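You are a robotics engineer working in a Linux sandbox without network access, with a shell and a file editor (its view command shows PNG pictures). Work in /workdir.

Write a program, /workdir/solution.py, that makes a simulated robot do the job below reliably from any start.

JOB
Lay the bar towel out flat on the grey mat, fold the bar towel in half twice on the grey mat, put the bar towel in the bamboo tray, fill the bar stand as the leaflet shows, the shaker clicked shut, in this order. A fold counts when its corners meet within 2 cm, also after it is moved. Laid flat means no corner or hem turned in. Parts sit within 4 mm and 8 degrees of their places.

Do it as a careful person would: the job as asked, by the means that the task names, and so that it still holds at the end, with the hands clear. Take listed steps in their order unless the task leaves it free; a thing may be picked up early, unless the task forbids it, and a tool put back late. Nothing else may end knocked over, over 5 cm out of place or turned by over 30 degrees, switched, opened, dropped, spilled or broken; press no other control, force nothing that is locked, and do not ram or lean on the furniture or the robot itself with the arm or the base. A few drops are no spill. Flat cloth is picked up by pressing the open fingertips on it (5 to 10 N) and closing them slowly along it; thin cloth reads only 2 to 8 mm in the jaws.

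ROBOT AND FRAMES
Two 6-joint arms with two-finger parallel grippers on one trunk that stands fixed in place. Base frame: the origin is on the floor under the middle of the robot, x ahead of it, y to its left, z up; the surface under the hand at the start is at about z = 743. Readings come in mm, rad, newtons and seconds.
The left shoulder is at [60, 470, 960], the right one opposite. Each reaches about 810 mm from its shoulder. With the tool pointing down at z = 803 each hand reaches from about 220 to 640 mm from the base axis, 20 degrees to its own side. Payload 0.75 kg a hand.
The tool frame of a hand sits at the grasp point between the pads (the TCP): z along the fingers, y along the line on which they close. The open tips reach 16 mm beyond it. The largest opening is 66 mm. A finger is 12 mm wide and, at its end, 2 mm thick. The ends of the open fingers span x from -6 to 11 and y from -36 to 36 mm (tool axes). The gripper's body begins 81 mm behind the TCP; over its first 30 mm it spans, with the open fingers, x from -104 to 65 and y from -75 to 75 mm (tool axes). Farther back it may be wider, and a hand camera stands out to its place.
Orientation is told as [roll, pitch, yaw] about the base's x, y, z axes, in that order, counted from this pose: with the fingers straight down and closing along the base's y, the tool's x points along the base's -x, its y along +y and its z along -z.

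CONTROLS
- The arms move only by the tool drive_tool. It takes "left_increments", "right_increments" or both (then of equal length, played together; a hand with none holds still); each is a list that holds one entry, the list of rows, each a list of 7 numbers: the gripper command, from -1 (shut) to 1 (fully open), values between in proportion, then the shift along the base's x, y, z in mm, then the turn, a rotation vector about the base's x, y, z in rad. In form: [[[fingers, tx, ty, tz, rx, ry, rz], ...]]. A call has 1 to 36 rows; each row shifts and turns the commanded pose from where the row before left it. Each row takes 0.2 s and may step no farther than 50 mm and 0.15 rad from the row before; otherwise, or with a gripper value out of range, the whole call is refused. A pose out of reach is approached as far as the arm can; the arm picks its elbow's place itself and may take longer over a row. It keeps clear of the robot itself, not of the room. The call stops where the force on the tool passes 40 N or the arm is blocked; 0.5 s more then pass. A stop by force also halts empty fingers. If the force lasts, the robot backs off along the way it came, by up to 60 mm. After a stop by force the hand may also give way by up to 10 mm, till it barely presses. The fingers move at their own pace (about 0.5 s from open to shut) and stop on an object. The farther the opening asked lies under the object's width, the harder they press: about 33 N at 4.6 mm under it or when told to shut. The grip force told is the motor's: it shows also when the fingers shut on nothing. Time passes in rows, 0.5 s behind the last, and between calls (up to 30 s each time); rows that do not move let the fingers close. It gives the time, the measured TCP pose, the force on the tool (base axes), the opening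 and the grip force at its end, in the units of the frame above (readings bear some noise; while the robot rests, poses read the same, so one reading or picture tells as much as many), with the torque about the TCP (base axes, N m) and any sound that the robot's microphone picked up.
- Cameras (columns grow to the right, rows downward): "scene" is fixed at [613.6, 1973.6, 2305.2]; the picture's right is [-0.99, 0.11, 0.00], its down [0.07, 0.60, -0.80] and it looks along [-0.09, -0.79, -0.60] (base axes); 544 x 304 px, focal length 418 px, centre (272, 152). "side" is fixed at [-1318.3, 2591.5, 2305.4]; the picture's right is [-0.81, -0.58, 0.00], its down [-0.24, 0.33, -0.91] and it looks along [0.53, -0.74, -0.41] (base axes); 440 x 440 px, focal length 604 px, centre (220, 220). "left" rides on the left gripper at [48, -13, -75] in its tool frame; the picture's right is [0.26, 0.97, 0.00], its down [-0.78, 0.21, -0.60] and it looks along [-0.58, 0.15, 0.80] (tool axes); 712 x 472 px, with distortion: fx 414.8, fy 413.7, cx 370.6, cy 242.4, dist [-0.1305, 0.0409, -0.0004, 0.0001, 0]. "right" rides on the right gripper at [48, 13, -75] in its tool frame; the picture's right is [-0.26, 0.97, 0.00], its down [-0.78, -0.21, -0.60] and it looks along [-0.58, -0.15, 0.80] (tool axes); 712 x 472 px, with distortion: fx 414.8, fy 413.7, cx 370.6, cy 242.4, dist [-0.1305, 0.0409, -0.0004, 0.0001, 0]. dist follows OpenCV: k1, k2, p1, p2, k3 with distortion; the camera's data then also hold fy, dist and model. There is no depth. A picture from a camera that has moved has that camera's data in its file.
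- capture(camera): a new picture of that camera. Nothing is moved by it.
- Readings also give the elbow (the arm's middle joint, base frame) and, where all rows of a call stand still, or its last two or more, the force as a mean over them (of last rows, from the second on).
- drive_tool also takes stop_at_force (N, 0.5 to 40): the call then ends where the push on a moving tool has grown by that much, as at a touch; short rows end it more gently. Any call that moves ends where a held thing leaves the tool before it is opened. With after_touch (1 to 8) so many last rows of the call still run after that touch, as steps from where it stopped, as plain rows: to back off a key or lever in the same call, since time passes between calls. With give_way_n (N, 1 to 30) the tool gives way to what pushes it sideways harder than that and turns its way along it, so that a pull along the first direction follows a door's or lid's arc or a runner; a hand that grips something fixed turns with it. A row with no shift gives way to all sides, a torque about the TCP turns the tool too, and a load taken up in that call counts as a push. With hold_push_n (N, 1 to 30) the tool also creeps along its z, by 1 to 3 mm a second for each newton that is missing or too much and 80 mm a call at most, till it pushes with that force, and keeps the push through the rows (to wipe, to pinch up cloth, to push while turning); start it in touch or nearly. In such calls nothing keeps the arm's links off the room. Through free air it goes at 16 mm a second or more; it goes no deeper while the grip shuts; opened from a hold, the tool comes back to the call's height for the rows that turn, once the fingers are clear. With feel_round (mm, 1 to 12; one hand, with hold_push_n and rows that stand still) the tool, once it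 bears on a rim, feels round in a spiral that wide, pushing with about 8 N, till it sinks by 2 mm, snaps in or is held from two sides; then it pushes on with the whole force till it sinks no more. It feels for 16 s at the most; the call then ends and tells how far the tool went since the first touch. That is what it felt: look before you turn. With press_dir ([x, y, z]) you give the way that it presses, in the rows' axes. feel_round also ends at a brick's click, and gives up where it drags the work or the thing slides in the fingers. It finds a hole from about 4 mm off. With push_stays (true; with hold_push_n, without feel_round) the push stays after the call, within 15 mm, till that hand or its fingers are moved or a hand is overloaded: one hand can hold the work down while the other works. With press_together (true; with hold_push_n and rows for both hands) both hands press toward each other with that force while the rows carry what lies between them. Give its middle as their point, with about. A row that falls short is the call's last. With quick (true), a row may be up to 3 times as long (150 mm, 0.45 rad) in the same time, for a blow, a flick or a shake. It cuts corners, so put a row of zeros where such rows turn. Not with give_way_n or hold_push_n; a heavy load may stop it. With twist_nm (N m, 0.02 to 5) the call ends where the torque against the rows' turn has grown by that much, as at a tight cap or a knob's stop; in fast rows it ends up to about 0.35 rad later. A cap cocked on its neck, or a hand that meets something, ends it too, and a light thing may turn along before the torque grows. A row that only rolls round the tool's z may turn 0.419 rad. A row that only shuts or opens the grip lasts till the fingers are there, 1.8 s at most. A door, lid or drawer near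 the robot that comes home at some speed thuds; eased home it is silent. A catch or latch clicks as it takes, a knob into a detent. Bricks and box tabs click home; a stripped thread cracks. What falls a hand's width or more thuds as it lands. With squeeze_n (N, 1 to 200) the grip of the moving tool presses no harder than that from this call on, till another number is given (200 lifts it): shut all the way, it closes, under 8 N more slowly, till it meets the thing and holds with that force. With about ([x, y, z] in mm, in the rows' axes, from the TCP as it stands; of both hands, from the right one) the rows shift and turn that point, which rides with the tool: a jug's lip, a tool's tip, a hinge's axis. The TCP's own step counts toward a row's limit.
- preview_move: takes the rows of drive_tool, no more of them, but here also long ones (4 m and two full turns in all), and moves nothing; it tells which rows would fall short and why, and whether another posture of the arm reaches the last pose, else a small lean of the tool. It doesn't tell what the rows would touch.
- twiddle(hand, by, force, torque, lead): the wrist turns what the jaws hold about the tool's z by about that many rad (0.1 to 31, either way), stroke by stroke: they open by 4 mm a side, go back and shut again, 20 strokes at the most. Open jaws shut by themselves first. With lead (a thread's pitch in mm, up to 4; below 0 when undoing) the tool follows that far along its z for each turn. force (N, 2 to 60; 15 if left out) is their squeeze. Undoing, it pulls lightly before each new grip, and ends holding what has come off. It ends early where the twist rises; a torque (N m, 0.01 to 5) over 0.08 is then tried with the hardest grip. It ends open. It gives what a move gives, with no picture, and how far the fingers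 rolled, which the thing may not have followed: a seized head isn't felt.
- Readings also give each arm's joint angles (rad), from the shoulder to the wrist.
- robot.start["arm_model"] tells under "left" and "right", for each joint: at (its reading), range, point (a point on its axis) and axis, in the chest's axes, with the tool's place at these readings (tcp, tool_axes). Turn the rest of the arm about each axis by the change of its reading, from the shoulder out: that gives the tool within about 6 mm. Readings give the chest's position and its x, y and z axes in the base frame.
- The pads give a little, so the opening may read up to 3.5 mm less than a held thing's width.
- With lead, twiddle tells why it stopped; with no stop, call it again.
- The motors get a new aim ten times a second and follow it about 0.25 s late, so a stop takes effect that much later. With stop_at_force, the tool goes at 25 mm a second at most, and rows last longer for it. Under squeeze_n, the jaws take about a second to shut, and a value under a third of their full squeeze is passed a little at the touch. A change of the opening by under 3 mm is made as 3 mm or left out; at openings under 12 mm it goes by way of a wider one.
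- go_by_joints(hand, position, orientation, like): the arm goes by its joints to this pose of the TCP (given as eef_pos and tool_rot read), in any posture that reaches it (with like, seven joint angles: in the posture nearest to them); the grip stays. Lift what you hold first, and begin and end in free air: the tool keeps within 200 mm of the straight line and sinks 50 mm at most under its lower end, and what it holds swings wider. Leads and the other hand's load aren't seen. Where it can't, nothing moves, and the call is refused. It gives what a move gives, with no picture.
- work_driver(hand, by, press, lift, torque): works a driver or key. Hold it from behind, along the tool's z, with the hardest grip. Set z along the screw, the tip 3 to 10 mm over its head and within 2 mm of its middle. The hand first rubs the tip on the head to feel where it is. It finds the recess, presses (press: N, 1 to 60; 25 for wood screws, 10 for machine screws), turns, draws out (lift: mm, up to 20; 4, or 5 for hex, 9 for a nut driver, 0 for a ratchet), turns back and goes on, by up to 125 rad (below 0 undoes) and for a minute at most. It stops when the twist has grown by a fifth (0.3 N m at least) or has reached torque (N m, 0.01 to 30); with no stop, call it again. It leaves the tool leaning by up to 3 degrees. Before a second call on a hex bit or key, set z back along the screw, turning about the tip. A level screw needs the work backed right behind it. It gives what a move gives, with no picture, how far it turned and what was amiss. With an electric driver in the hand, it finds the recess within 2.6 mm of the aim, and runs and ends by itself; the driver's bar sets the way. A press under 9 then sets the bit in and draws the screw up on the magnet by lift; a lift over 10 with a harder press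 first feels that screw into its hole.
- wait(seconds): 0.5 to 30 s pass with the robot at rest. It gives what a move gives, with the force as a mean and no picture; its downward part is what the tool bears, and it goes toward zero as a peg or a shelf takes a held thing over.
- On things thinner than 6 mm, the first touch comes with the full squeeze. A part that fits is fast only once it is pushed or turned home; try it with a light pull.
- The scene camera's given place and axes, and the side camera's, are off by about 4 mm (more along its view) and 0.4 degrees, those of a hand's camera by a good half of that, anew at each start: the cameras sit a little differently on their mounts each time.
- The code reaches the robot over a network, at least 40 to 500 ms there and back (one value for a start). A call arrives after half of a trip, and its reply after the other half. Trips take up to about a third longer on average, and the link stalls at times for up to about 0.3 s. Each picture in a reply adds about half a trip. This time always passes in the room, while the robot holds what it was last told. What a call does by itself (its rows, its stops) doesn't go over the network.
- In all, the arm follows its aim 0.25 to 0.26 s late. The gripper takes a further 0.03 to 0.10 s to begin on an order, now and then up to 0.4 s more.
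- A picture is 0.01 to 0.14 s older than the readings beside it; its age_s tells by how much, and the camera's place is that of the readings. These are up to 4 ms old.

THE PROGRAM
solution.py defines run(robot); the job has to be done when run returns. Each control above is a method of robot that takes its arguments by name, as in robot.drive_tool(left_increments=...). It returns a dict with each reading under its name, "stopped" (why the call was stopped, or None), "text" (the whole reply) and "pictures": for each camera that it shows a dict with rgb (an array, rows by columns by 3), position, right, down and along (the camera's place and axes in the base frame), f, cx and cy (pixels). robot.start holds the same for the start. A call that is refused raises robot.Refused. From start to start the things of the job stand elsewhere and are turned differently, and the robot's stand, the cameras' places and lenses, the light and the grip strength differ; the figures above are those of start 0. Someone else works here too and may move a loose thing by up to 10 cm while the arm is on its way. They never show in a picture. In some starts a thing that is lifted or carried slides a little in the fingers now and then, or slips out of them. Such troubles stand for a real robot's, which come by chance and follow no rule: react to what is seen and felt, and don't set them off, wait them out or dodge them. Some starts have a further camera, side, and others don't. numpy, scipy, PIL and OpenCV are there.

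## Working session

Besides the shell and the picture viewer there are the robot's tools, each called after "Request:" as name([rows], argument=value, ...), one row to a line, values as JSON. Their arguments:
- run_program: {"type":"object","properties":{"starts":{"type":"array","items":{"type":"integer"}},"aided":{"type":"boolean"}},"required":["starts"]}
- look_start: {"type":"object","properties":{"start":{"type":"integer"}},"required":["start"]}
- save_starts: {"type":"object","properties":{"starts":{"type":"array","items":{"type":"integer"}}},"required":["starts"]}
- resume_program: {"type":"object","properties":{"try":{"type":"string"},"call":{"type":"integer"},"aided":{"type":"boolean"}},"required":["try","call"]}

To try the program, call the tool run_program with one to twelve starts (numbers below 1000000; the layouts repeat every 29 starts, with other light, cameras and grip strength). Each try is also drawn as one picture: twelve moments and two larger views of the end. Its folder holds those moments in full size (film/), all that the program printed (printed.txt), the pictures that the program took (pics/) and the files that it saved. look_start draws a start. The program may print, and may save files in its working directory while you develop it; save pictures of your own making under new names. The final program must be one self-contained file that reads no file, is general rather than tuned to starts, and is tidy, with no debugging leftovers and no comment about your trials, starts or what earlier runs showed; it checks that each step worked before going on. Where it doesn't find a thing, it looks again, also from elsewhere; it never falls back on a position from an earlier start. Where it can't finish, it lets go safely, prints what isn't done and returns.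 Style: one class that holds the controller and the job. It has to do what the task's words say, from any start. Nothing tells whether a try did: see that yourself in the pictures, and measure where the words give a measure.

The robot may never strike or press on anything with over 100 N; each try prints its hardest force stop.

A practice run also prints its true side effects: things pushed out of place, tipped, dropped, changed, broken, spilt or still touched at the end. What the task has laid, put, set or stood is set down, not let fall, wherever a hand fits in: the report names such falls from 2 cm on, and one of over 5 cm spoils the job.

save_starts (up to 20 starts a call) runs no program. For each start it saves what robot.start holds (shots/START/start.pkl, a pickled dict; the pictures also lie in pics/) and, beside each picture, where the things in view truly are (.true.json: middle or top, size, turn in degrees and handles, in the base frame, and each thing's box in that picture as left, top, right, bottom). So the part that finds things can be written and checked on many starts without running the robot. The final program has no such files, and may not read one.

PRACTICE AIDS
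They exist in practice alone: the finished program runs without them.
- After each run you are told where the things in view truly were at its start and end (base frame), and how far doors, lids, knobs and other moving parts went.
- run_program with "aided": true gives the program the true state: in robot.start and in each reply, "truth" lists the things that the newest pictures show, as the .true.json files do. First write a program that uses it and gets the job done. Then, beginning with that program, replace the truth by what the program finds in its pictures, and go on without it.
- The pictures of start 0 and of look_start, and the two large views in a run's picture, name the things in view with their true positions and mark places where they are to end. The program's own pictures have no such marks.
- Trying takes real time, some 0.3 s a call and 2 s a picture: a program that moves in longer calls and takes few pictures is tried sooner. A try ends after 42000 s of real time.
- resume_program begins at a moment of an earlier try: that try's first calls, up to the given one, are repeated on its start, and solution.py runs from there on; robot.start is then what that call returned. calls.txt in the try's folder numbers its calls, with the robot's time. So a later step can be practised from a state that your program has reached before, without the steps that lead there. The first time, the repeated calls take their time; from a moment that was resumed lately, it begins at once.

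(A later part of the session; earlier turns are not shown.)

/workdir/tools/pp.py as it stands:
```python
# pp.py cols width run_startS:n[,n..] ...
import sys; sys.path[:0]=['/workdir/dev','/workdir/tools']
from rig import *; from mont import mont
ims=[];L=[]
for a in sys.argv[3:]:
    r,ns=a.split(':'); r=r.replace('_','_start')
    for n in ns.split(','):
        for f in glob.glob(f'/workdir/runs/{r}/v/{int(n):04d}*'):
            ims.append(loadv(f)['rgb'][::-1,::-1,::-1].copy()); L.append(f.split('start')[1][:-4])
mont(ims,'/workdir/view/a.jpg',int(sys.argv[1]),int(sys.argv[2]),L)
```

```bash
cd /workdir; python3 tools/ov.py 123 | cut -c1-330; python3 tools/tips.py '123_*'; python3 tools/pleat.py '123_*'; tail -12 runs/123_start261/out.txt | cut -c1-200
```

```text
244 72:A30 t222 84!end in an open corner! 97:A46 t346 t347 t353 122!end in an open corner! 135:A30 t424 W-1 L L L 257:FLAT(1.0) 284:d369[0,4] 289:d359[0,3] 296:d20[-1,8] 315:d10[-2,1] DONE
246 70:A30 t328 t344 t339 t357 W-1 121:A30 W1 135!flap does not lie open! 148:A30 t432 t410 t404 t439 W-1 L L 251:FLAT(0.97) 281:d373[-1,4] 286:d360[0,3] 293:d6[-4,2] 312:d25[-7,12] DONE
248 70:A30 t415 W1 L L 151:FLAT(1.0) 178:d378[1,4] 183:d369[1,5] 190:d17[-2,10] 209:d15[-4,6] DONE
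249 72:A30 t411 W1 L L 172:FLAT(0.99) 199:d374[-1,3] 204:d369[0,4] 211:d13[-3,6] 230:d14[-3,4] DONE
250 72:A30 t396 W1 L L L 217:FLAT(1.0) 245:d375[1,4] 250:d367[1,4] 257:d6[-3,2] 276:d4[-1,0] DONE
251 72:A30 t399 t378 t399 t402 t364 W-1 L L 191:FLAT(0.99) 222:d374[2,4] 227:d369[-1,7] 234:d19[1,6] 253:d16[1,6] DONE
261 72:A30 t393 W1 L L 153:FLAT(1.0) 162!is not in left hand! TOWEL FAILED
262 72:A30 t405 t399 t401 W1 L 186!is not in right hand! 232!is not in right hand! 251:A30 t379 t387 W1 297!is not in right hand! 316:A30 t367 W1 L 376:FLAT(1.0) 403:d368[0,5] 408:d368[0,5] 415:d22[-7,6] 434:d21[-6,10] DONE
263 72:A30 t417 t415 t419 W1 L L 167:FLAT(1.0) 195:d374[2,3] 200:d363[2,3] 207:d14[-1,4] 226:d7[-2,0] DONE
264 72:A30 t396 t404 t388 t391 W1 L L L L 249:FLAT(0.99) 276:d378[-1,11] 281:d368[-1,12] 288:d25[-4,14] 307:d22[-2,8] DONE
265 72:A30 t391 W1 L L 151:FLAT(0.99) 179:d375[2,3] 184:d369[1,4] 191:d20[-3,6] 210:d6[-1,0] DONE
266 72:A42 t313 84!end in an open corner! 97:A30 t366 t396 W1 L L 185:FLAT(0.98) 213:d397[-1,24] 213!of folded towel falls short! TOWEL FAILED
23_244   184 c1: 84 z4  c2: 85 z1  c0: 80 z4  c3: 73 z1  dg02  1 dg13  0
23_244   226 c0: 87 z4  c3:  9 z12 c1: 82 z1  c2: 85 z-2 dg02  7 dg13 31
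23_244   257 c1: 83 z5  c2: 83 z3  c0: 79 z1  c3: 65 z1  dg02 -2 dg13  7 F1 L[8, 4] R[-5, 3]
23_246   219 c2: 77 z4  c1: 64 z1  c3: 79 z1  c0: 76 z1  dg02  1 dg13 23
23_246   251 c3: 56 z17 c0: 81 z7  c2: 83 z6  c1: 64 z12 dg02  6 dg13 26 F1 L[4, 4] R[-5, 15]
23_248   120 c1: 83 z4  c2: 85 z1  c0: 80 z1  c3: 80 z1  dg02  6 dg13  0
23_248   151 c0: 79 z1  c3: 77 z1  c1: 83 z1  c2: 77 z1  dg02 -5 dg13 -4 F1 L[2, -2] R[0, 3]
23_249   122 c1: 70 z5  c2: 80 z1  c0: 82 z1  c3: 82 z1  dg02  7 dg13  3
23_249   172 c0: 84 z2  c3: 86 z1  c1: 84 z1  c2: 81 z1  dg02  4 dg13  3 F1 L[4, -3] R[1, 2]
23_250   133 c1: 84 z1  c2: 54 z2  c0: 80 z1  c3: 82 z1  dg02  4 dg13  1
23_250   185 c0: 80 z2  c3:-19 z11 c1: 86 z4  c2: 77 z7  dg02 -3 dg13 23
23_250   217 c1: 85 z1  c2: 85 z1  c0: 83 z1  c3: 81 z1  dg02 -2 dg13  2 F1 L[4, 5] R[2, 4]
23_251   149 c1: 77 z4  c2: 62 z13 c0: 83 z1  c3: 86 z11 dg02  8 dg13  7
23_251   191 c0: 77 z7  c3: 85 z1  c1: 85 z1  c2: 84 z1  dg02  4 dg13  2 F1 L[10, 0] R[3, -1]
23_261   122 c1: 87 z4  c2: 78 z6  c0: 83 z1  c3: 81 z2  dg02  5 dg13 11
23_261   153 c0: 82 z6  c3: 82 z1  c1: 79 z1  c2: 75 z1  dg02 -1 dg13 -1
23_262   136 c1: 66 z8  c2: 83 z1  c0: 82 z1  c3: 83 z1  dg02  0 dg13  0
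23_262   204 c0:-20 z16 c3: 82 z1  c1: 86 z1  c2: 85 z1  dg02 19 dg13 15
23_262   376 c1: 26 z10 c2: 85 z1  c0: 81 z1  c3: 72 z15 dg02  2 dg13 22 F1 L[2, 5] R[-2, 17]
23_263   136 c1: 80 z4  c2: 36 z11 c0: 82 z1  c3: 77 z9  dg02 14 dg13  4
23_263   167 c0: 84 z1  c3: 79 z2  c1: 82 z12 c2: 85 z1  dg02  1 dg13  0 F1 L[0, 3] R[3, 7]
23_264   144 c1: 87 z5  c2: 52 z1  c0: 84 z1  c3: 81 z1  dg02  5 dg13  1
23_264   186 c0: 81 z2  c3:-45 z23 c1: 87 z1  c2: 75 z6  dg02  3 dg13 31
23_264   218 c1: 38 z17 c2: 82 z6  c0: 84 z1  c3: 64 z1  dg02  6 dg13 18
23_264   249 c0: 71 z1  c3:-100 z18 c1: 79 z1  c2: 81 z1  dg02  4 dg13 16 F1 L[3, -13] R[-14, -11]
23_265   121 c1: 84 z2  c2: 87 z2  c0: 85 z1  c3: 80 z1  dg02  1 dg13  1
23_265   151 c0: 71 z1  c3: 79 z1  c1: 87 z1  c2: 84 z1  dg02  0 dg13  5 F1 L[4, 0] R[0, 1]
23_266   153 c1: 85 z3  c2: 87 z3  c0: 85 z1  c3: 83 z1  dg02  2 dg13 -1
23_266   185 c0: 82 z2  c3: 80 z3  c1: 89 z1  c2: 85 z1  dg02 -5 dg13  4 F1 L[35, -18] R[-7, -23]
123_244   l off -1 in 20 g2.4 top 120 bot 112 | r off  8 in 30 g2.4 top 115 bot 120 | 
123_246   l off  4 in 13 g2.9 top 119 bot 115 | r off  5 in 23 g2.3 top 115 bot 120 | [('l', 2), ('l', 2), ('l', 2)]
123_248   l off -1 in 23 g2.5 top 120 bot 118 | r off  2 in 31 g2.3 top 121 bot 121 | 
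123_249   l off -3 in 25 g2.3 top 123 bot 119 | r off  2 in 27 g2.3 top 119 bot 118 | 
123_250   l off -3 in 21 g2.2 top 122 bot 118 | r off  3 in 28 g2.5 top 120 bot 118 | [('l', 2)]
123_251   l off -2 in 21 g2.3 top 114 bot 104 | r off  2 in 28 g3.2 top 111 bot 108 | [('l', 3)]
123_262   l off -2 in 14 g2.7 top 121 bot 119 | r off  6 in 29 g3.6 top 103 bot 105 | 
123_263   l off -0 in 18 g2.6 top 120 bot 120 | r off  0 in 31 g2.3 top 119 bot 116 | [('l', 2)]
123_264   l off -1 in 19 g2.2 top 121 bot 118 | r off  5 in 27 g2.2 top  91 bot 105 | 
123_265   l off -1 in 22 g2.8 top 122 bot 118 | r off  2 in 28 g2.5 top 119 bot 119 | [('l', 3)]
123_266   l off -1 in 22 g2.7 top 117 bot  82 | r off  4 in 30 g2.4 top 110 bot 117 | [('r', 26)]
[139] taut 347.75 347.0 False [-7.7  4.6 -5.4] [-6.8 -2.9 -4.4]
[140] down 345.52 [-131.2  172.3    7.3] [-129.1 -173.2    8.6] [ 2.2 -0.2  3.6] [1.7 0.9 5.1]
[142] MARK laid t 282.1
[145] RECT [275. 372.] 7.0
[145]    TRUE [[-153, 194, 6], [125, 193, 1], [122, -181, 1], [-152, -180, 1]] 1.0 749.0 
[153] flat? [82, 82, 79, 75] 3.0
[153] MARK flat t 296.8
[153] margins {1: 15.3, -1: 23.3} [np.float64(-0.8890964622229376), np.float64(-4.104345385196552)]
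[161] pinch {'right': 0.4, 'left': 0.0}
[162] Trouble (towel): the towel is not in the left hand
[169] TOWEL FAILED the towel is not in the left hand
[169] MARK end t 357.1
```

```bash
cd /workdir && sed -n '/^15[4-9] /p;/^16[0-2] /p' runs/123_start261/moves.txt | cut -c1-300; echo; sed -n '/^18[6-9] /p;/^19[0-6] /p' runs/123_start266/moves.txt | cut -c1-300; sed -n '/^\[17[4-9]\]/p;/^\[18[0-9]\]/p;/^\[19[0-9]\]/p' runs/123_start266/out.txt | cut -c1-200; python3 tools/pp.py 4 440 123_261:144,145 123_266:176,177,179,181,196,197,213
```

```text
154 drive_tool {} t 304.1 real 4 ('l', 30, [445.0, 139.7, 828.7], [6.4, -3.9, -1.2], 52.0) ('r', 30, [440.1, -194.1, 828.3], [4.8, 1.8, -2.5], 52.0)  
155 drive_tool {} t 305.3 real 1 ('l', 2, [444.7, 142.6, 774.9], [0.5, -0.9, 1.8], 52.0) ('r', 2, [438.9, -196.8, 771.3], [-3.2, -1.8, 1.9], 52.0)  
156 drive_tool {} t 306.3 real 1 ('l', 1, [443.0, 142.5, 764.0], [-0.1, -0.2, 1.0], 52.0) ('r', 1, [439.0, -196.1, 760.0], [-3.2, -1.0, 1.6], 52.0)  
157 drive_tool {'hold_push_n': 5.5, 'press_dir': [0, 0, -1]} t 308.7 real 5 ('r', 14, [439.4, -193.5, 759.0], [-1.0, -1.7, 3.2], 37.9) stopped in row 7 (right hand): the held thing left the tool; the commanded pose is now the measured one 
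158 drive_tool {'hold_push_n': 5.5, 'press_dir': [0, 0, -1]} t 311.2 real 5 ('r', 9, [440.6, -190.8, 758.9], [-1.2, 0.9, 3.1], 17.3) stopped in row 6 (right hand): the held thing left the tool; the commanded pose is now the measured one 
159 drive_tool {'hold_push_n': 5.5, 'press_dir': [0, 0, -1]} t 318.4 real 19 ('r', 6, [442.1, -188.6, 758.6], [-0.9, 1.1, 7.2], 0.4)  
160 drive_tool {'hold_push_n': 5.5, 'press_dir': [0, 0, -1]} t 332.8 real 41 ('l', 14, [447.5, 138.4, 760.9], [-1.0, 1.1, 8.0], 1.7)  
161 drive_tool {} t 334.5 real 4 ('l', 2, [439.8, 144.6, 765.1], [4.0, -3.3, -2.5], 0.0) ('r', 2, [438.6, -191.5, 771.9], [3.8, 1.4, -3.0], 0.4)  
162 drive_tool {} t 342.3 real 5 ('l', 35, [320.9, 140.0, 763.8], [3.3, -4.0, -3.0], 0.0) ('r', 35, [315.6, -202.4, 759.1], [1.6, -0.7, 1.1], 0.4)  

186 drive_tool {} t 340.0 real 3 ('l', 30, [445.2, 136.0, 827.3], [5.5, -4.2, -1.7], 51.9) ('r', 30, [440.0, -200.4, 829.4], [4.6, 1.6, -2.3], 51.9)  
187 drive_tool {} t 341.0 real 1 ('l', 2, [446.1, 137.9, 776.8], [1.1, -1.2, 1.3], 51.9) ('r', 2, [436.4, -204.2, 772.6], [-4.0, -0.9, 2.3], 51.9)  
188 drive_tool {} t 341.9 real 2 ('l', 1, [443.8, 138.3, 763.6], [1.4, -0.5, 3.1], 51.9) ('r', 1, [437.1, -204.3, 764.0], [-3.2, -0.9, 2.4], 51.9)  
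189 drive_tool {'hold_push_n': 5.5, 'press_dir': [0, 0, -1]} t 345.9 real 8 ('r', 14, [441.9, -203.6, 760.6], [0.9, 0.1, 1.4], 25.5) stopped in row 10 (right hand): the held thing left the tool; the commanded pose is now the measured one 
190 drive_tool {'hold_push_n': 5.5, 'press_dir': [0, 0, -1]} t 353.2 real 23 ('r', 7, [443.2, -200.9, 760.4], [-4.5, -1.9, 9.1], 2.7)  
191 drive_tool {'hold_push_n': 5.5, 'press_dir': [0, 0, -1]} t 361.6 real 32 ('l', 14, [444.9, 134.3, 760.8], [-1.1, 0.7, 7.4], 2.7)  
192 drive_tool {} t 362.6 real 4 ('l', 2, [439.1, 138.8, 765.5], [-0.3, -3.1, -3.5], 2.7) ('r', 2, [440.4, -201.2, 773.2], [4.6, 4.6, -3.0], 2.4)  
193 drive_tool {} t 370.3 real 29 ('l', 35, [327.8, 137.0, 786.8], [3.7, -5.7, -3.5], 2.7) ('r', 35, [321.0, -204.9, 760.0], [2.3, 1.6, 2.4], 2.4)  
194 drive_tool {} t 372.1 real 7 ('l', 2, [326.0, 137.0, 786.7], [-1.3, 1.3, 0.3], 19.8)  
195 drive_tool {} t 373.7 real 5 ('l', 5, [326.4, 138.9, 853.2], [-0.5, 1.0, -2.6], 66.0)  
[174] MARK laid t 320.1
[177] RECT [271. 375.] 8.0
[177]    TRUE [[-151, 196, 2], [127, 183, 1], [111, -193, 1], [-155, -179, 3]] 0.98 758.0 
[185] flat? [82, 80, 89, 85] 8.0
[185] MARK flat t 333.2
[185] margins {1: 15.3, -1: 23.3} [np.float64(-1.6752461906792175), np.float64(-3.074341693881893)]
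[192] pinch {'right': 2.4, 'left': 2.7}
[195] MARK f1 t 373.7
[196]    TRUE [[-46, 195, 1], [-11, 177, 1], [-31, -198, 1], [-24, -175, 1]] 0.51 781.0 
```

View /workdir/view/a.jpg

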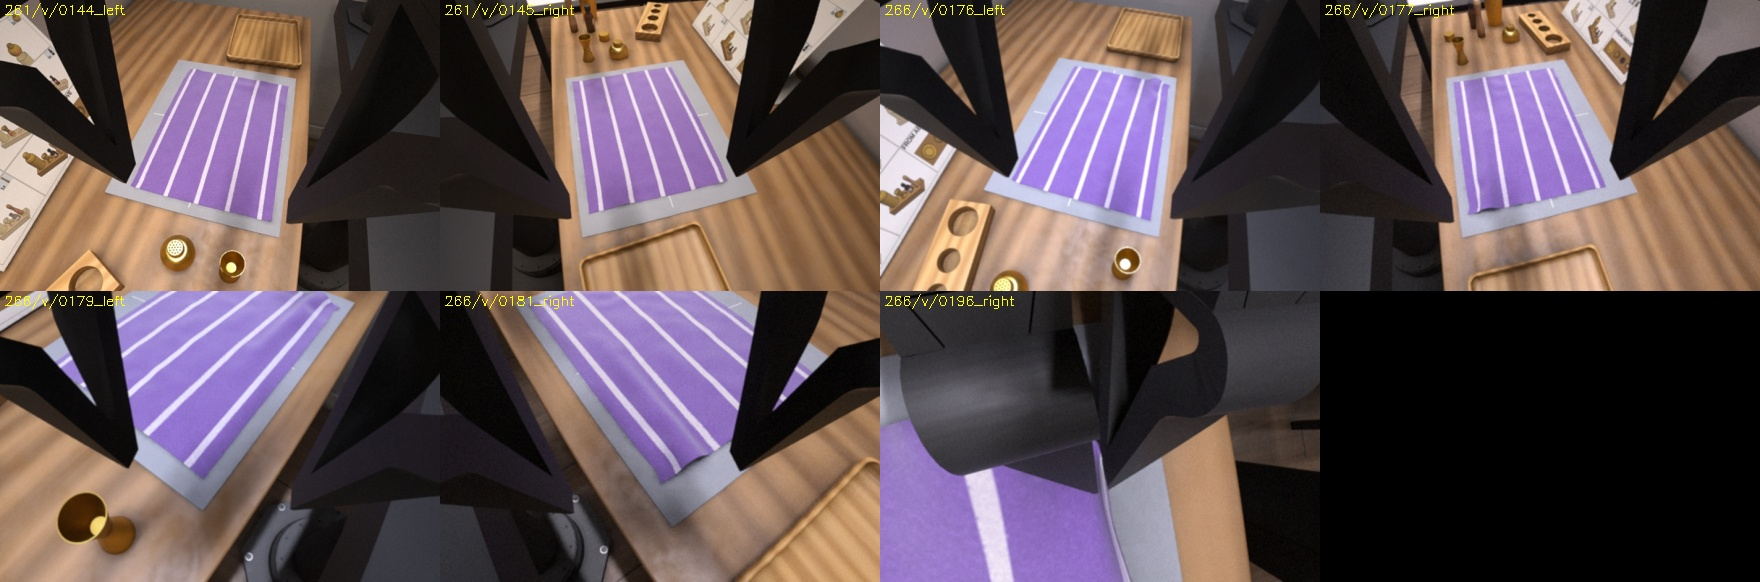

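```bash
cd /workdir && ls src dev tools && diff -r src /tmp/src_122
```

```text
dev:
__pycache__
again.py
b0.py
bar1.py
bar2.py
bench.py
dry.py
ex.py
flip.py
full.py
job.py
lays.py
pin1.py
pin2.py
rig.py
shear.py
tip.py
towel.py
tray1.py
tray2.py
twice.py
v0.py
variants.txt

src:
00_head.py
05_funcs.py
10_arm.py
20_calib.py
30_cloth_vision.py
40_towel.py
50_bar_vision.py
60_bar.py
90_main.py

tools:
anyc.py
anyc2.py
bar.py
bsum.sh
build.py
capst.py
ch.py
cp.py
cset.py
dryall.py
ed.py
ends.py
ev.py
f1.py
f2.py
f2b.py
flat.py
flop.py
heads.py
heldv.py
inh.py
ins.py
inset.py
kinks.py
lab.py
lag.py
last.sh
lay.py
layers.py
lays.py
lg.py
lint.py
log.sh
mont.py
moved.py
ortho.py
ov.py
pics.py
pin.py
plan.py
pleat.py
pp.py
pq.py
pu.py
rel.py
replay.py
show.sh
sk.py
sl.sh
stack.py
stack2.py
strip.py
strip2.py
strip3.py
sum.py
tc.py
tg.py
tips.py
tipv.py
tm.py
topc.py
trm.py
tw.py
ways.py
diff -r src/00_head.py /tmp/src_122/00_head.py
67,68d66
< # A hem is gripped so near its corner that the tip rises with it instead of creasing.
< HEM_INSET = 12.5
diff -r src/40_towel.py /tmp/src_122/40_towel.py
164c164
<     def take_corner(self, hand, corner):
---
>     def take_corner(self, hand, corner, inset):
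166c166
<         self.inset[hand] = HEM_INSET
---
>         self.inset[hand] = inset
173c173
<                 edge = corner["point"] + HEM_INSET * corner["long"]
---
>                 edge = corner["point"] + inset * corner["long"]
264c264
<             if is_open and self.take_corner("left", end):
---
>             if is_open and self.take_corner("left", end, 12.5):
303c303
<         if corner is None or not self.take_corner("right", corner):
---
>         if corner is None or not self.take_corner("right", corner, 16):
332c332
<                     self.inset[hand] = 52 if hems[way][hand]["score"] < FLAT_CORNER - 0.1 else HEM_INSET
---
>                     self.inset[hand] = 52 if hems[way][hand]["score"] < FLAT_CORNER - 0.1 else 14
```

```bash
cd /workdir && cat src/40_towel.py
```

```text
    # ------------------------------------------------------------------ handling cloth

    def ground(self, point):
        """Height of cloth that lies at a place."""
        if (np.abs((point - self.tray[0]) @ self.tray[1])[:2] < TRAY_HALF).all():
            return TRAY_Z + 4
        return CLOTH_Z if (np.abs(point - self.mat)[:2] < MAT_HALF + 10).all() else TABLE_Z + 1

    def first_clear(self, hand, choices, rises, opening=FULL_OPENING):
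        """The first of several lists of poses that is in reach, also some way up and down, and has room."""
        shape = np.r_[hand_shape(opening), TIP + np.outer(np.linspace(-0.5, 0.5, 15), [0, opening, 0])]
        best, most = None, -np.inf
        for poses in choices:
            if all(self.in_reach(hand, pose, rises) for pose in poses):
                room = min(self.room(placed(pose, shape)) for pose in poses)
                if room > 12:
                    return poses
                if room > most + 1:
                    best, most = poses, room
        if most < 0:
            raise Trouble(f"the {hand} hand cannot get at the towel")
        return best

    def touch_pose(self, hand, point, heading, opening=PLEAT):
        """Both fingertips level at a point, closing across heading or nearly so."""
        choices = sorted((2 * abs(skew) + 0.7 * abs(lean) + 1.5 * back, heading + skew + np.pi * back, lean)
                         for skew in np.linspace(-0.6, 0.6, 7) for lean in np.linspace(-0.5, 0.7, 25)
                         for back in (0, 1))
        return self.first_clear(hand, ([(point - attitude(way, lean) @ lowest_tip(lean), attitude(way, lean))]
                                       for _, way, lean in choices), (-10, 70), opening)[0]

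    def facing(self, hand, tip, roll=0.0):
        """A pose that faces the other hand with the fingertips at a point, tipped as far as need be."""
        axis = unit([-SIDE[hand], -np.clip((tip[2] - CLOTH_Z - 20) / 40, 0, 2), 0])
        rotations = [turn(tilt * axis) @ turn([0, -roll, 0]) @ attitude(-SIDE[hand] * np.pi / 2, 0.1)
                     for tilt in sorted(np.arange(-0.4, 1.5, 0.05), key=abs)]
        return self.first_clear(hand, [[(tip - rotation @ TIP, rotation)] for rotation in rotations], (-5, 12))[0]

    def pair(self, middle, half, roll=0.0):
        """Poses of both hands that face each other, to the left and right of a middle."""
        return {hand: self.facing(hand, middle + [0, SIDE[hand] * half, 0], roll) for hand in HANDS}

    def span(self):
        return norm(self.tip("left") - self.tip("right"))

    def has_cloth(self, hand):
        return self.opening[hand] == 0 and self.gap(hand) >= CLOTH_GAP

    def check_hold(self, hands):
        """Make sure that hands still have the towel; after a stop they first shut again."""
        if self.now["stopped"]:
            self.set_fingers(hands, 0, 1)
        for hand in hands:
            if not self.has_cloth(hand):
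                raise Trouble(f"the towel is not in the {hand} hand")

    def come_down(self, goals, opening):
        """Bring the fingertips from above to just over the cloth."""
        self.opening.update({hand: opening for hand in goals})
        self.swing({hand: raised(pose, 70) for hand, pose in goals.items()})
        for rise in (14, 4):
            self.glide({hand: [raised(pose, rise)] for hand, pose in goals.items()}, 30)

    def rise(self, hands, height):
        """Raise hands, and more if their command lay so deep under what they pressed on that they stayed there."""
        before, count = {hand: self.tip(hand)[2] for hand in hands}, int(height / 20) + 1
        for _ in range(3):
            self.drive(dict.fromkeys(hands, np.tile([0, 0, height / count, 0, 0, 0], (count, 1))))
            hands = [hand for hand in hands if self.tip(hand)[2] < before[hand] + 4]
            if not hands:
                return

    def close_on_cloth(self, hand, rows, openings):
        """Press the fingertips down and close them slowly along the cloth.

        Cloth that shifts between the pads may end the call early; the fingers then go on from where they are.
        """
        for _ in range(5):
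            if not self.drive({hand: rows}, {hand: openings}, **pressing(PINCH_FORCE)):
                break
            rest = openings < self.gap(hand) - 2
            rows, openings = np.r_[np.zeros((3, 6)), rows[rest]], np.r_[[self.gap(hand)] * 3, openings[rest]]
            openings[-1] = 0

    def pinch(self, goals, opening=PLEAT):
        """Gather a pleat of the uppermost layer with one hand after the other, and lift it a little."""
        self.come_down(goals, opening)
        ramp = np.r_[[opening] * 4, np.arange(opening - 4, 31, -4), 26, 20, 12, 0, 0]
        for hand in goals:
            self.close_on_cloth(hand, np.zeros((len(ramp), 6)), ramp)
        self.rise(list(goals), 30)
        self.say('pinch', {h: self.gap(h) for h in goals})  #DBG

    def take_edge(self, hand, edge, along, inward, bite, thickness, nudge=0.0):
        """Grip cloth at a point of its edge: one finger holds it down, while the other closes in and scrapes it up.

        A nudge inward first makes the back of a fold rear up. Tells whether the hand has all layers.
        """
        opening = bite + 10 + 0.65 * thickness
        openings = slow_closing(opening)

        def poses(skew, lean):
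            side, way = np.array([along, inward]) @ turn(skew * np.cross(along, inward)).T
            rotation = attitude(bearing(side), lean)
            return [edge_pose(edge + bite * way, way, rotation, thickness, width) for width in openings]

        choices = sorted((abs(lean) + 4 * abs(skew), skew, lean)
                         for skew in np.linspace(-0.3, 0.3, 5) for lean in np.linspace(-0.5, 0.9, 29))
        path = self.first_clear(hand, (poses(*choice) for _, *choice in choices), (-10, 70), opening - 10)
        self.come_down({hand: path[0]}, opening)
        rows = increments(path)
        if nudge:
            rows = np.r_[rows[:5], np.tile(np.r_[nudge / 3 * inward, 0, 0, 0], (3, 1)), rows[4:]]
            openings = np.r_[[opening] * 4, openings]
        self.close_on_cloth(hand, rows, openings[1:])
        self.rise([hand], 30)
        self.say('pinch', {hand: self.gap(hand)})  #DBG
        if self.gap(hand) > 0.22 * thickness:
            return True
        self.let_go([hand])
        return False

    def carry(self, stations, step=30.0):
        """Lead the hands that hold the towel through a list of poses by hand."""
        stopped = self.glide({hand: [poses[hand] for poses in stations] for hand in stations[0]}, step)
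        self.check_hold(stations[0])
        if stopped:
            raise Trouble("the hands were stopped while they carried the towel")

    def tauten(self, middle, half):
        """Lift the towel to a place and part the hands, but not against taut cloth. Tells half of their distance."""
        self.carry([self.pair(middle, min(self.span() / 2, half) - 12)])
        stopped = self.glide({hand: [pose] for hand, pose in self.pair(middle, half).items()}, stop_at_force=18)
        self.check_hold(HANDS)
        self.say('taut', self.span(), 2 * half, bool(stopped), self.force('left'), self.force('right'))  #DBG
        return min(half, self.span() / 2 + (0 if stopped else 4))

    def let_go(self, hands):
        """Open the fingers, but wide only once they have left the cloth."""
        if self.has_cloth("right"):
            self.last_grip = at_height(self.tip("right"), CLOTH_Z)
        self.set_fingers(hands, 20, 2)
        rows = np.tile([0, 0, 14, 0, 0, 0], (5, 1))
        self.drive(dict.fromkeys(hands, rows), dict.fromkeys(hands, [20, 20, 24, 45, FULL_OPENING]))

    def leave_towel(self):
        """Lower the towel onto the table if a hand still has it, let go, and bring both hands to rest."""
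        keeper = max(filter(self.has_cloth, HANDS[::-1]), key=lambda hand: min(self.gap(hand), 1.2), default=None)
        for hand in sorted(HANDS, key=lambda hand: hand == keeper):
            if hand == keeper:
                with suppress(Trouble):
                    if self.tip(hand)[2] > CLOTH_Z + 130:
                        self.trail(hand)
                    position, rotation = self.pose(hand)
                    low = at_height(position, min(position[2], TRAY_RIM_Z + 30))
                    self.glide({hand: [self.aloft(hand, low, rotation)]})
            if self.opening[hand] < FULL_OPENING or self.tip(hand)[2] < CLOTH_Z + 50:
                self.let_go([hand])
            self.swing({hand: self.resting_pose(hand)})

    # ------------------------------------------------------------------ spreading the towel

    def take_corner(self, hand, corner):
        """Take a flat corner by the edge of its long hem, which leaves no pleat. Tells whether the hand has it."""
        self.inset[hand] = HEM_INSET
        with suppress(Trouble):
            for _ in range(3):
                corner = self.inspect_corner(hand, corner["point"])
                self.say('take', hand, round(corner['score'], 2))  #DBG
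                if corner["score"] < FLAT_CORNER - 0.25:
                    break
                edge = corner["point"] + HEM_INSET * corner["long"]
                if self.take_edge(hand, edge, corner["long"], corner["short"], **HEM_GRIP):
                    return True
        return False

    def take_side(self, hand, towel, corner, axis, inset, grip):
        """Take the lying towel by a side along one of its axes, at some distance from a corner (two signs)."""
        sides = -towel["axes"].T[:2] * np.array(corner)[:, None]
        along, inward = sides[axis], sides[1 - axis]
        for _ in range(3):
            edge = self.find_edge(hand, towel["middle"] - towel["size"] / 2 @ sides, along, inward, inset)
            if self.take_edge(hand, edge, along, inward, **grip):
                return
        raise Trouble(f"the {hand} hand does not get hold of the towel")

    def take_any_corner(self, hand, view):
        """Pick the towel up by what looks most like a corner; if it was held before, by the end far from that hold.

        Where several corners may lie on each other, both fingers come down on the uppermost one.
        Tells whether the towel is in reach.
        """
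        fresh = self.folded or self.last_grip is None
        origin, scale = (view["middle"], 400) if fresh else (self.last_grip, 30)
        if self.folded:
            origin, scale = view["middle"] - [70, 90, 0], 100

        def merit(corner):
            return corner["score"] + norm(corner["point"] - origin) / scale + self.dice.uniform(0, 0.1)

        middle = {"point": view["middle"], "inward": -compass(self.outward(hand, view["middle"])), "score": 1}
        for corner in sorted(view["corners"], key=merit, reverse=True) + [middle]:
            run, aside, _ = ((view["outline"] - corner["point"]) @ turn(bearing(corner["point"] - origin) * UP)).T
            if self.folded or not fresh and np.ptp(aside[run > -15]) > 55:
                depth, opening = 46, 48
            else:
                depth, opening = 42 if fresh and corner["score"] < FLAT_CORNER else 30, FULL_OPENING
            point = corner["point"] + depth * corner["inward"]
            try:
                pose = self.touch_pose(hand, at_height(point, self.ground(point)), bearing(corner["inward"]), opening)
            except Trouble:
                continue
            self.say('any corner', corner.get('score'), depth, corner["point"] - self.mat)  #DBG
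            self.pinch({hand: pose}, opening)
            self.check_hold([hand])
            self.folded = False
            return True
        return False

    def pick_up_towel(self):
        """Take the towel in the right hand. If it lies too far to the left for that, the left hand fetches it."""
        view = self.find_towel()
        self.swing({"left": self.resting_pose("left")})
        if not self.take_any_corner("right", view):
            self.swing({"right": self.resting_pose("right")})
            if self.take_any_corner("left", view):
                self.trail("left")
            raise Trouble("the towel is out of the right hand's reach")

    def trail(self, hand, twist=0.0, farther=0.0):
        """Let the towel hang from one hand, clear of the bar parts, and draw it over the mat till it lies stretched."""
        x = self.towel_place()[0] - 35
        limit = min([125] + [foot[1] - np.sqrt(max((100 + 0.6 * PROFILES[name][-1, 0]) ** 2 - (foot[0] - x) ** 2, 0))
                             for name, foot in self.parts.items()])
        first, last = (-125, limit - 15) if hand == "left" else (limit, limit - 460)
        position = self.pose(hand)[0]
        rotation = attitude(SIDE[hand] * (twist - np.pi / 2))
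        self.swing({hand: self.aloft(hand, [min(position[0], 540), position[1], 1130], rotation, 25)})
        for point, step in (([x, first, 1200], 35), ([x, first + 0.72 * (last - first), 880], 30),
                            ([x, last - farther, 845 + farther], 25)):
            places = np.linspace(self.pose(hand)[0], point, 4)[1:]
            self.glide({hand: [self.aloft(hand, place, rotation, 25) for place in places]}, step)

    def hold_diagonal(self):
        """Trail the towel by a corner, and take the corner at its far end with the left hand.

        Tells whether the flap with that corner's long hem will hang on the far side (1) or on the near one (-1).
        """
        self.pick_up_towel()
        longest = 0
        for twist, farther, least in ((0.1, 0, 80), (1.3, 30, 80), (0.7, 30, 75), (-0.5, 30, 70), (2.0, 30, 55)):
            self.trail("right", twist, farther)
            self.check_hold(["right"])
            held = self.tip("right")
            view = self.see_towel(self.look_at("left", at_height(held + [0, 310, 0], CLOTH_Z), -1.4))
            end = max(view["corners"], key=lambda corner: corner["point"][1] + 25 * corner["score"],
                      default={"point": held, "score": 0})
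            self.say('end len', norm(end["point"] - held), 'score', end.get('score'), 'long' in end and self.open_length(view, end)); self.tw()  #DBG
            is_open = end["score"] > FLAT_CORNER - 0.1 and self.open_length(view, end) >= least
            longest = max(longest, norm(end["point"] - held))
            if longest < (1.54 if is_open else 1.36) * norm(TOWEL_HALF):
                break
            if is_open and self.take_corner("left", end):
                line = at_height(held - end["point"], 0)
                stripes = np.array([self.stripe_direction(view, end["point"] + part * line, 30)
                                    for part in (0.15, 0.45, 0.6)])
                return 1 if np.sin(2 * (bearing(stripes.T) - bearing(line))).sum() > 0 else -1
            self.swing({"left": self.resting_pose("left")})
        raise Trouble("the trailing towel does not end in an open corner")

    def lay_doubled(self, way):
        """Lay the towel down doubled along its diagonal, and free the right hand.

        Tells the upper flap's corner, if it shows.
        """
        place = np.array([400, min(self.mat[1] - 40, -50), CLOTH_Z])
        half = self.tauten(place + 310 * UP, 186)
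        wipes = ((70, 240), (-50, 120), (-130, 110), (-140, 280), (-140, 230), (20, 70), (120, 32))
        self.carry([self.pair(place + [-way * x, 0, z], half) for x, z in wipes])
        self.let_go(["right"])
        held = at_height(self.tip("left"), CLOTH_Z)
        view = self.see_towel(self.look_at("right", held + [way * 150, -270, 0], 1.3, 400))

        def merit(corner):
            hem = held - corner["point"]
            stripes = self.stripe_direction(view, corner["point"] + 0.55 * hem + 25 * corner["short"], 35)
            covered = abs(stripes @ corner["long"]) < 0.85
            misfit = abs(norm(hem) - 2 * TOWEL_HALF[1] + 25)
            return corner["score"] + unit(hem) @ corner["long"] / 2 - misfit / 50 - 2 * covered

        self.say('flap', way, np.array([merit(c) for c in view["corners"]])); self.tw(); self.mark('W')  #DBG
        return max((corner for corner in view["corners"] if merit(corner) > 0), key=merit, default=None)

    def hold_long_hem(self, way):
        """Change the right hand's hold from the end of the diagonal to the end of the left hand's long hem."""
        corner = self.lay_doubled(way)
        if corner is None:
            view = self.see_towel(self.look_at("right", self.last_grip, 1.3, 330))
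            self.last_grip = self.tip("left")
            if view["corners"] and self.take_any_corner("right", view):
                corner = self.lay_doubled(-way)
        if corner is None or not self.take_corner("right", corner):
            raise Trouble("the corner of the towel's upper flap does not lie open")

    def towel_place(self):
        """Where the flat towel's middle belongs: on the mat, toward where the arms reach best and away from the bar."""
        best = [414, min([-25] + [foot[1] - 280 for foot in self.parts.values()])]
        return at_height(np.clip(best, self.mat[:2] - 18, self.mat[:2] + 14), CLOTH_Z)

    def lay_out(self):
        """Let the towel hang from a long hem and draw it onto the mat, toward the robot."""
        left, right = (self.inset[hand] for hand in HANDS)
        place = self.towel_place() + [0, (right - left) / 2, 0]
        half = self.tauten(place + [40, 0, 320], TOWEL_HALF[1] - (left + right) / 2 - 1)
        far = min(230, 665 - place[0])
        stations = ((far, 305, 0, 0), (far - 10, 265, 0, 0), (55, 160, 1, 0.1),
                    (-45, 77, 3, 0.2), (-108, 30, 4, 0.15), (-136, 8, 4, 0.1))
        self.carry([self.pair(place + [x, 0, z], half + stretch, roll) for x, z, stretch, roll in stations], 22)
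        self.say('down', self.span(), self.tip('left') - place, self.tip('right') - place, self.force('left'), self.force('right'))  #DBG
        self.let_go(HANDS)

    def take_hem(self, towel, hems):
        """Take the laid towel by the long hem whose corners lie better, past whatever is turned in at its ends."""
        def merit(way):
            lack = max(2 * TOWEL_HALF[1] - norm(hems[way]["left"]["point"] - hems[way]["right"]["point"]), 10)
            return sum(np.clip(corner["score"], 0.2, 0.72) for corner in hems[way].values()) - lack / 100

        for way in sorted((1, -1), key=merit, reverse=True):
            try:
                for hand in HANDS:
                    self.inset[hand] = 52 if hems[way][hand]["score"] < FLAT_CORNER - 0.1 else HEM_INSET
                    self.say('hem', way, hand, self.inset[hand])  #DBG
                    self.take_side(hand, towel, (way, SIDE[hand]), 1, self.inset[hand], HEM_GRIP)
                return
            except Trouble as trouble:
                self.say('Trouble:', trouble)  #DBG
                self.leave_towel()
        raise Trouble("the hands do not get hold of a long hem")

    def spread_towel(self):
        """Lay the towel out flat on the mat, however it lies now. Tells how it and its corners lie then."""
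        lays = 0
        for attempt in range(SPREAD_TRIES + 1):
            towel = self.survey_mat()
            hems = self.inspect_hems(towel) if towel and len(towel["points"]) > 2.4 * TOWEL_HALF.prod() else None
            if hems and self.lies_flat(towel, hems, min(12 + attempt, 17)):
                self.mark('flat')  #DBG
                return towel, hems
            if attempt == SPREAD_TRIES:
                break
            lays = lays + 1 if hems and lays < 5 else 0
            try:
                if lays:
                    self.take_hem(towel, hems)
                else:
                    self.hold_long_hem(self.hold_diagonal())
                self.lay_out()
                self.mark('laid')  #DBG
            except Trouble as trouble:
                self.say('Trouble:', trouble)  #DBG
                lays += 2
                self.leave_towel()
        raise Trouble("the towel does not lie flat")

    # ------------------------------------------------------------------ folding

    def fold_lengthwise(self, towel, hems):
        """Lift the flat towel by both ends of its middle line, so that its halves fall together, and lay it down.

        The right hand keeps its hold.
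        """
        (across, along, _), left, right = towel["axes"].T, TOWEL_HALF[1] - 22, 27 - TOWEL_HALF[1]
        middle = {}
        for hand, corner in hems[1].items():
            overhang = (corner["point"] - towel["middle"]) @ across - TOWEL_HALF[0]
            middle[hand] = towel["middle"] + np.clip(overhang, -7, 0) * across
        self.margins = self.stripe_margins(hems)
        self.say('margins', self.margins, [(m - towel["middle"]) @ across for m in middle.values()])  #DBG
        self.folded = True
        self.pinch({"right": slanted(middle["right"] + right * along - across + 3 * UP, 0.65, np.pi / 2),
                    "left": self.touch_pose("left", middle["left"] + left * along, bearing(-along))})
        place = at_height([max(self.mat[0] - 38, 405), self.towel_place()[1]], CLOTH_Z)
        stations = ((10, 0, 170), (165, -20, 150), (115, -20, 115), (30, -20, 72),
                    (-30, -20, 42), (-70, -10, 20), (-100, 0, 6))
        self.carry([{"left": self.facing("left", point + [0, left, 0]),
                     "right": slanted(point + [0, right, 3], 0.65, np.pi / 2)} for point in place + stations], 20)
        self.let_go(["left"])
        self.mark('f1'); self.look('right'); self.tw()  #DBG

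    def slant(self, hand, tip, roll, spin=0.0, lean=0.0, yaw=0.0):
        """A slanted pose, with the fingers swung farther away from the shoulder if it takes that."""
        return self.first_clear(hand, ([slanted(tip, roll - SIDE[hand] * more, spin, lean + ahead, yaw)]
                                       for more in np.arange(0.0, 1.5, 0.05) for ahead in (0.0, 0.1, 0.2)), (-8, 10))[0]

    def slide_to_middle(self):
        """Raise the strip's right end; while the left hand holds its back, the right one slides down to its middle."""
        low, yaw = at_height(self.tip("right"), MAT_Z), 0.3
        along = compass(yaw + np.pi / 2)
        self.carry([{"right": slanted(low + rise, 0.65, np.pi / 2, 0, part * yaw)}
                    for rise, part in (([15, 3, 46], 0.3), ([91, 23, 105], 1))], 15)
        high = self.tip("right")
        away, *grips = (self.slant("left", high + y * along + z * UP, -0.9, np.pi / 2, 0, yaw / 2)
                        for y, z in ((70, 55), (29, -3), (26, -14), (26, -25)))
        self.opening["left"] = 48
        self.swing({"left": away})
        for grip in grips:
            self.set_fingers(["left"], 48, 2)
            self.glide({"left": [grip]}, 12)
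            self.set_fingers(["left"], 0, 5)
            if self.gap("left") > 1:
                break
        self.check_hold(["left"])
        self.look('right'); self.say('beside', self.gap('left'), self.tip('left') - high); self.tw()  #DBG
        self.set_fingers(["right"], 36, 2)
        self.glide({"right": [slanted(high - 8 * along + [3, 0, -69], 0.9, np.pi / 2, 0, yaw)]}, 10)
        self.look('right'); self.say('slid', self.tip('right') - high); self.tw()  #DBG
        self.set_fingers(["right"], 0, 5)
        self.set_fingers(["left"], 30, 2)
        self.drive({"left": np.tile(np.r_[10 * along + 16 * UP, 0, 0, 0], (4, 1))})
        self.carry([{"right": slanted(low + place, 0.8, spin)}
                    for place, spin in (([81, 2, 24], 0.9), ([75, -3, 8], 0.7))], 15)

    def square_grip(self):
        """Let the strip's end rest on the lower finger, turn the right hand square to it and grip again."""
        tip = at_height(self.tip("right"), MAT_Z + 7)
        parts = np.r_[0, 0, 0, np.linspace(0, 1, 7), [1] * 7]
        openings = np.r_[8, 16, 24, [30] * 7, 24, 18, 12, 6, 0, 0, 0]
        track = [self.joints("right")]
        for part, opening in zip(parts, openings):
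            pose = slanted(tip, 0.8, 0.7 * (1 - part), STRIP_LEAN * part, 0, opening)
            track.append(self.reach("right", pose, track[-1]))
            if track[-1] is None:
                raise Trouble("the right hand cannot turn at the towel's end")
        self.follow({"right": track[1:]}, openings={"right": openings})
        self.check_hold(["right"])

    def lead_edge(self, stations, lean=0.0, yaw=0.0, step=20.0):
        """Lead the edge in the right hand through stations: places of the fingertip, each with a roll."""
        self.carry([{"right": self.slant("right", tip, roll, 0, lean, yaw)} for tip, roll in stations], step)

    def fold_across(self):
        """Draw the strip by its right end well into that hand's reach, and turn the end over onto the other."""
        tip = self.tip("right")
        corner, axes = self.survey_strip(tip + [0, 60, 0], 280)
        across, along, _ = (corner - tip) @ axes
        bite = 2 * TOWEL_HALF[1] - along
        self.say('held', across, bite, self.gap('right')); self.look('right'); self.tw()  #DBG
        start = at_height([tip[0] + 15, self.mat[1] - MAT_HALF[1] + 42 - TOWEL_HALF[1] + bite], CLOTH_Z + 70)
        self.lead_edge([(at_height(tip - [0, 15, 0], start[2]), 0.7), (start, 0.7)], STRIP_LEAN)
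        corner, axes = self.survey_strip(start + [0, along - 150, 0], 150)
        end = corner - axes @ [across - 3.5, 25 + 0.4 * bite, 0]
        self.say('left end', end - self.mat, bearing(axes[:, 0])); self.tw()  #DBG
        arc = ((0.12, 90), (0.35, 120), (0.6, 110), (0.85, 65), (0.97, 30), (1, 16))
        self.lead_edge([(at_height(start + part * (end - start), CLOTH_Z + z), 0.55 - 1.1 * part) for part, z in arc],
                       STRIP_LEAN, bearing(axes[:, 0]))
        self.say('flipped', self.tip('right') - end, self.gap('right')); self.look('right'); self.tw()  #DBG
        self.set_fingers(["right"], 18, 2)
        self.glide({"right": [self.slant("right", end + [0, y, z], -0.5, 0, STRIP_LEAN)
                              for y, z in ((15, 24), (35, 45), (35, 90))]}, 12)
        self.mark('f2')  #DBG
        return self.check_folds(self.survey_mat())

    def draw_into_tray(self, towel):
        """Take the folded towel by its back and draw it over the rim, with its open end trailing."""
        self.swing({"left": self.resting_pose("left")})
        self.find_tray()
        self.take_side("right", towel, (-1, -1), 0, STRIP_MIDDLE, BACK_GRIP)
        self.tw()  #DBG
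        tips = placed(self.tray, np.array([[0, 90, 70], [0, -35, 45], [0, -70, 12]]))
        self.lead_edge([(tip, BACK_ROLL) for tip in (at_height(self.tip("right") - [0, 5, 0], tips[0, 2]), *tips)],
                       0, bearing(self.tray[1][:, 0]), 15)
        self.drive({"right": np.tile([0, -3, 1, 0, 0, 0], (4, 1))}, {"right": [12, 20, 28, 36]})
        self.rise(["right"], 60)
        self.mark('tray')  #DBG
        self.find_tray()
        towel = self.check_folds(self.survey_tray())
        if (np.abs((towel["points"] - self.tray[0]) @ self.tray[1])[:, :2] > TRAY_HALF + 4).any():
            raise Trouble("the towel lies on the tray's rim")

    def put_towel_away(self):
        """Spread the towel, fold it twice and put it in the tray; if a step fails, begin anew."""
        for _ in range(TOWEL_TRIES):
            try:
                self.fold_lengthwise(*self.spread_towel())
                self.slide_to_middle()
                self.square_grip()
                return self.draw_into_tray(self.fold_across())
            except Trouble as trouble:
                self.say('Trouble (towel):', trouble)  #DBG
                reason = trouble
                self.leave_towel()
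        raise reason
```

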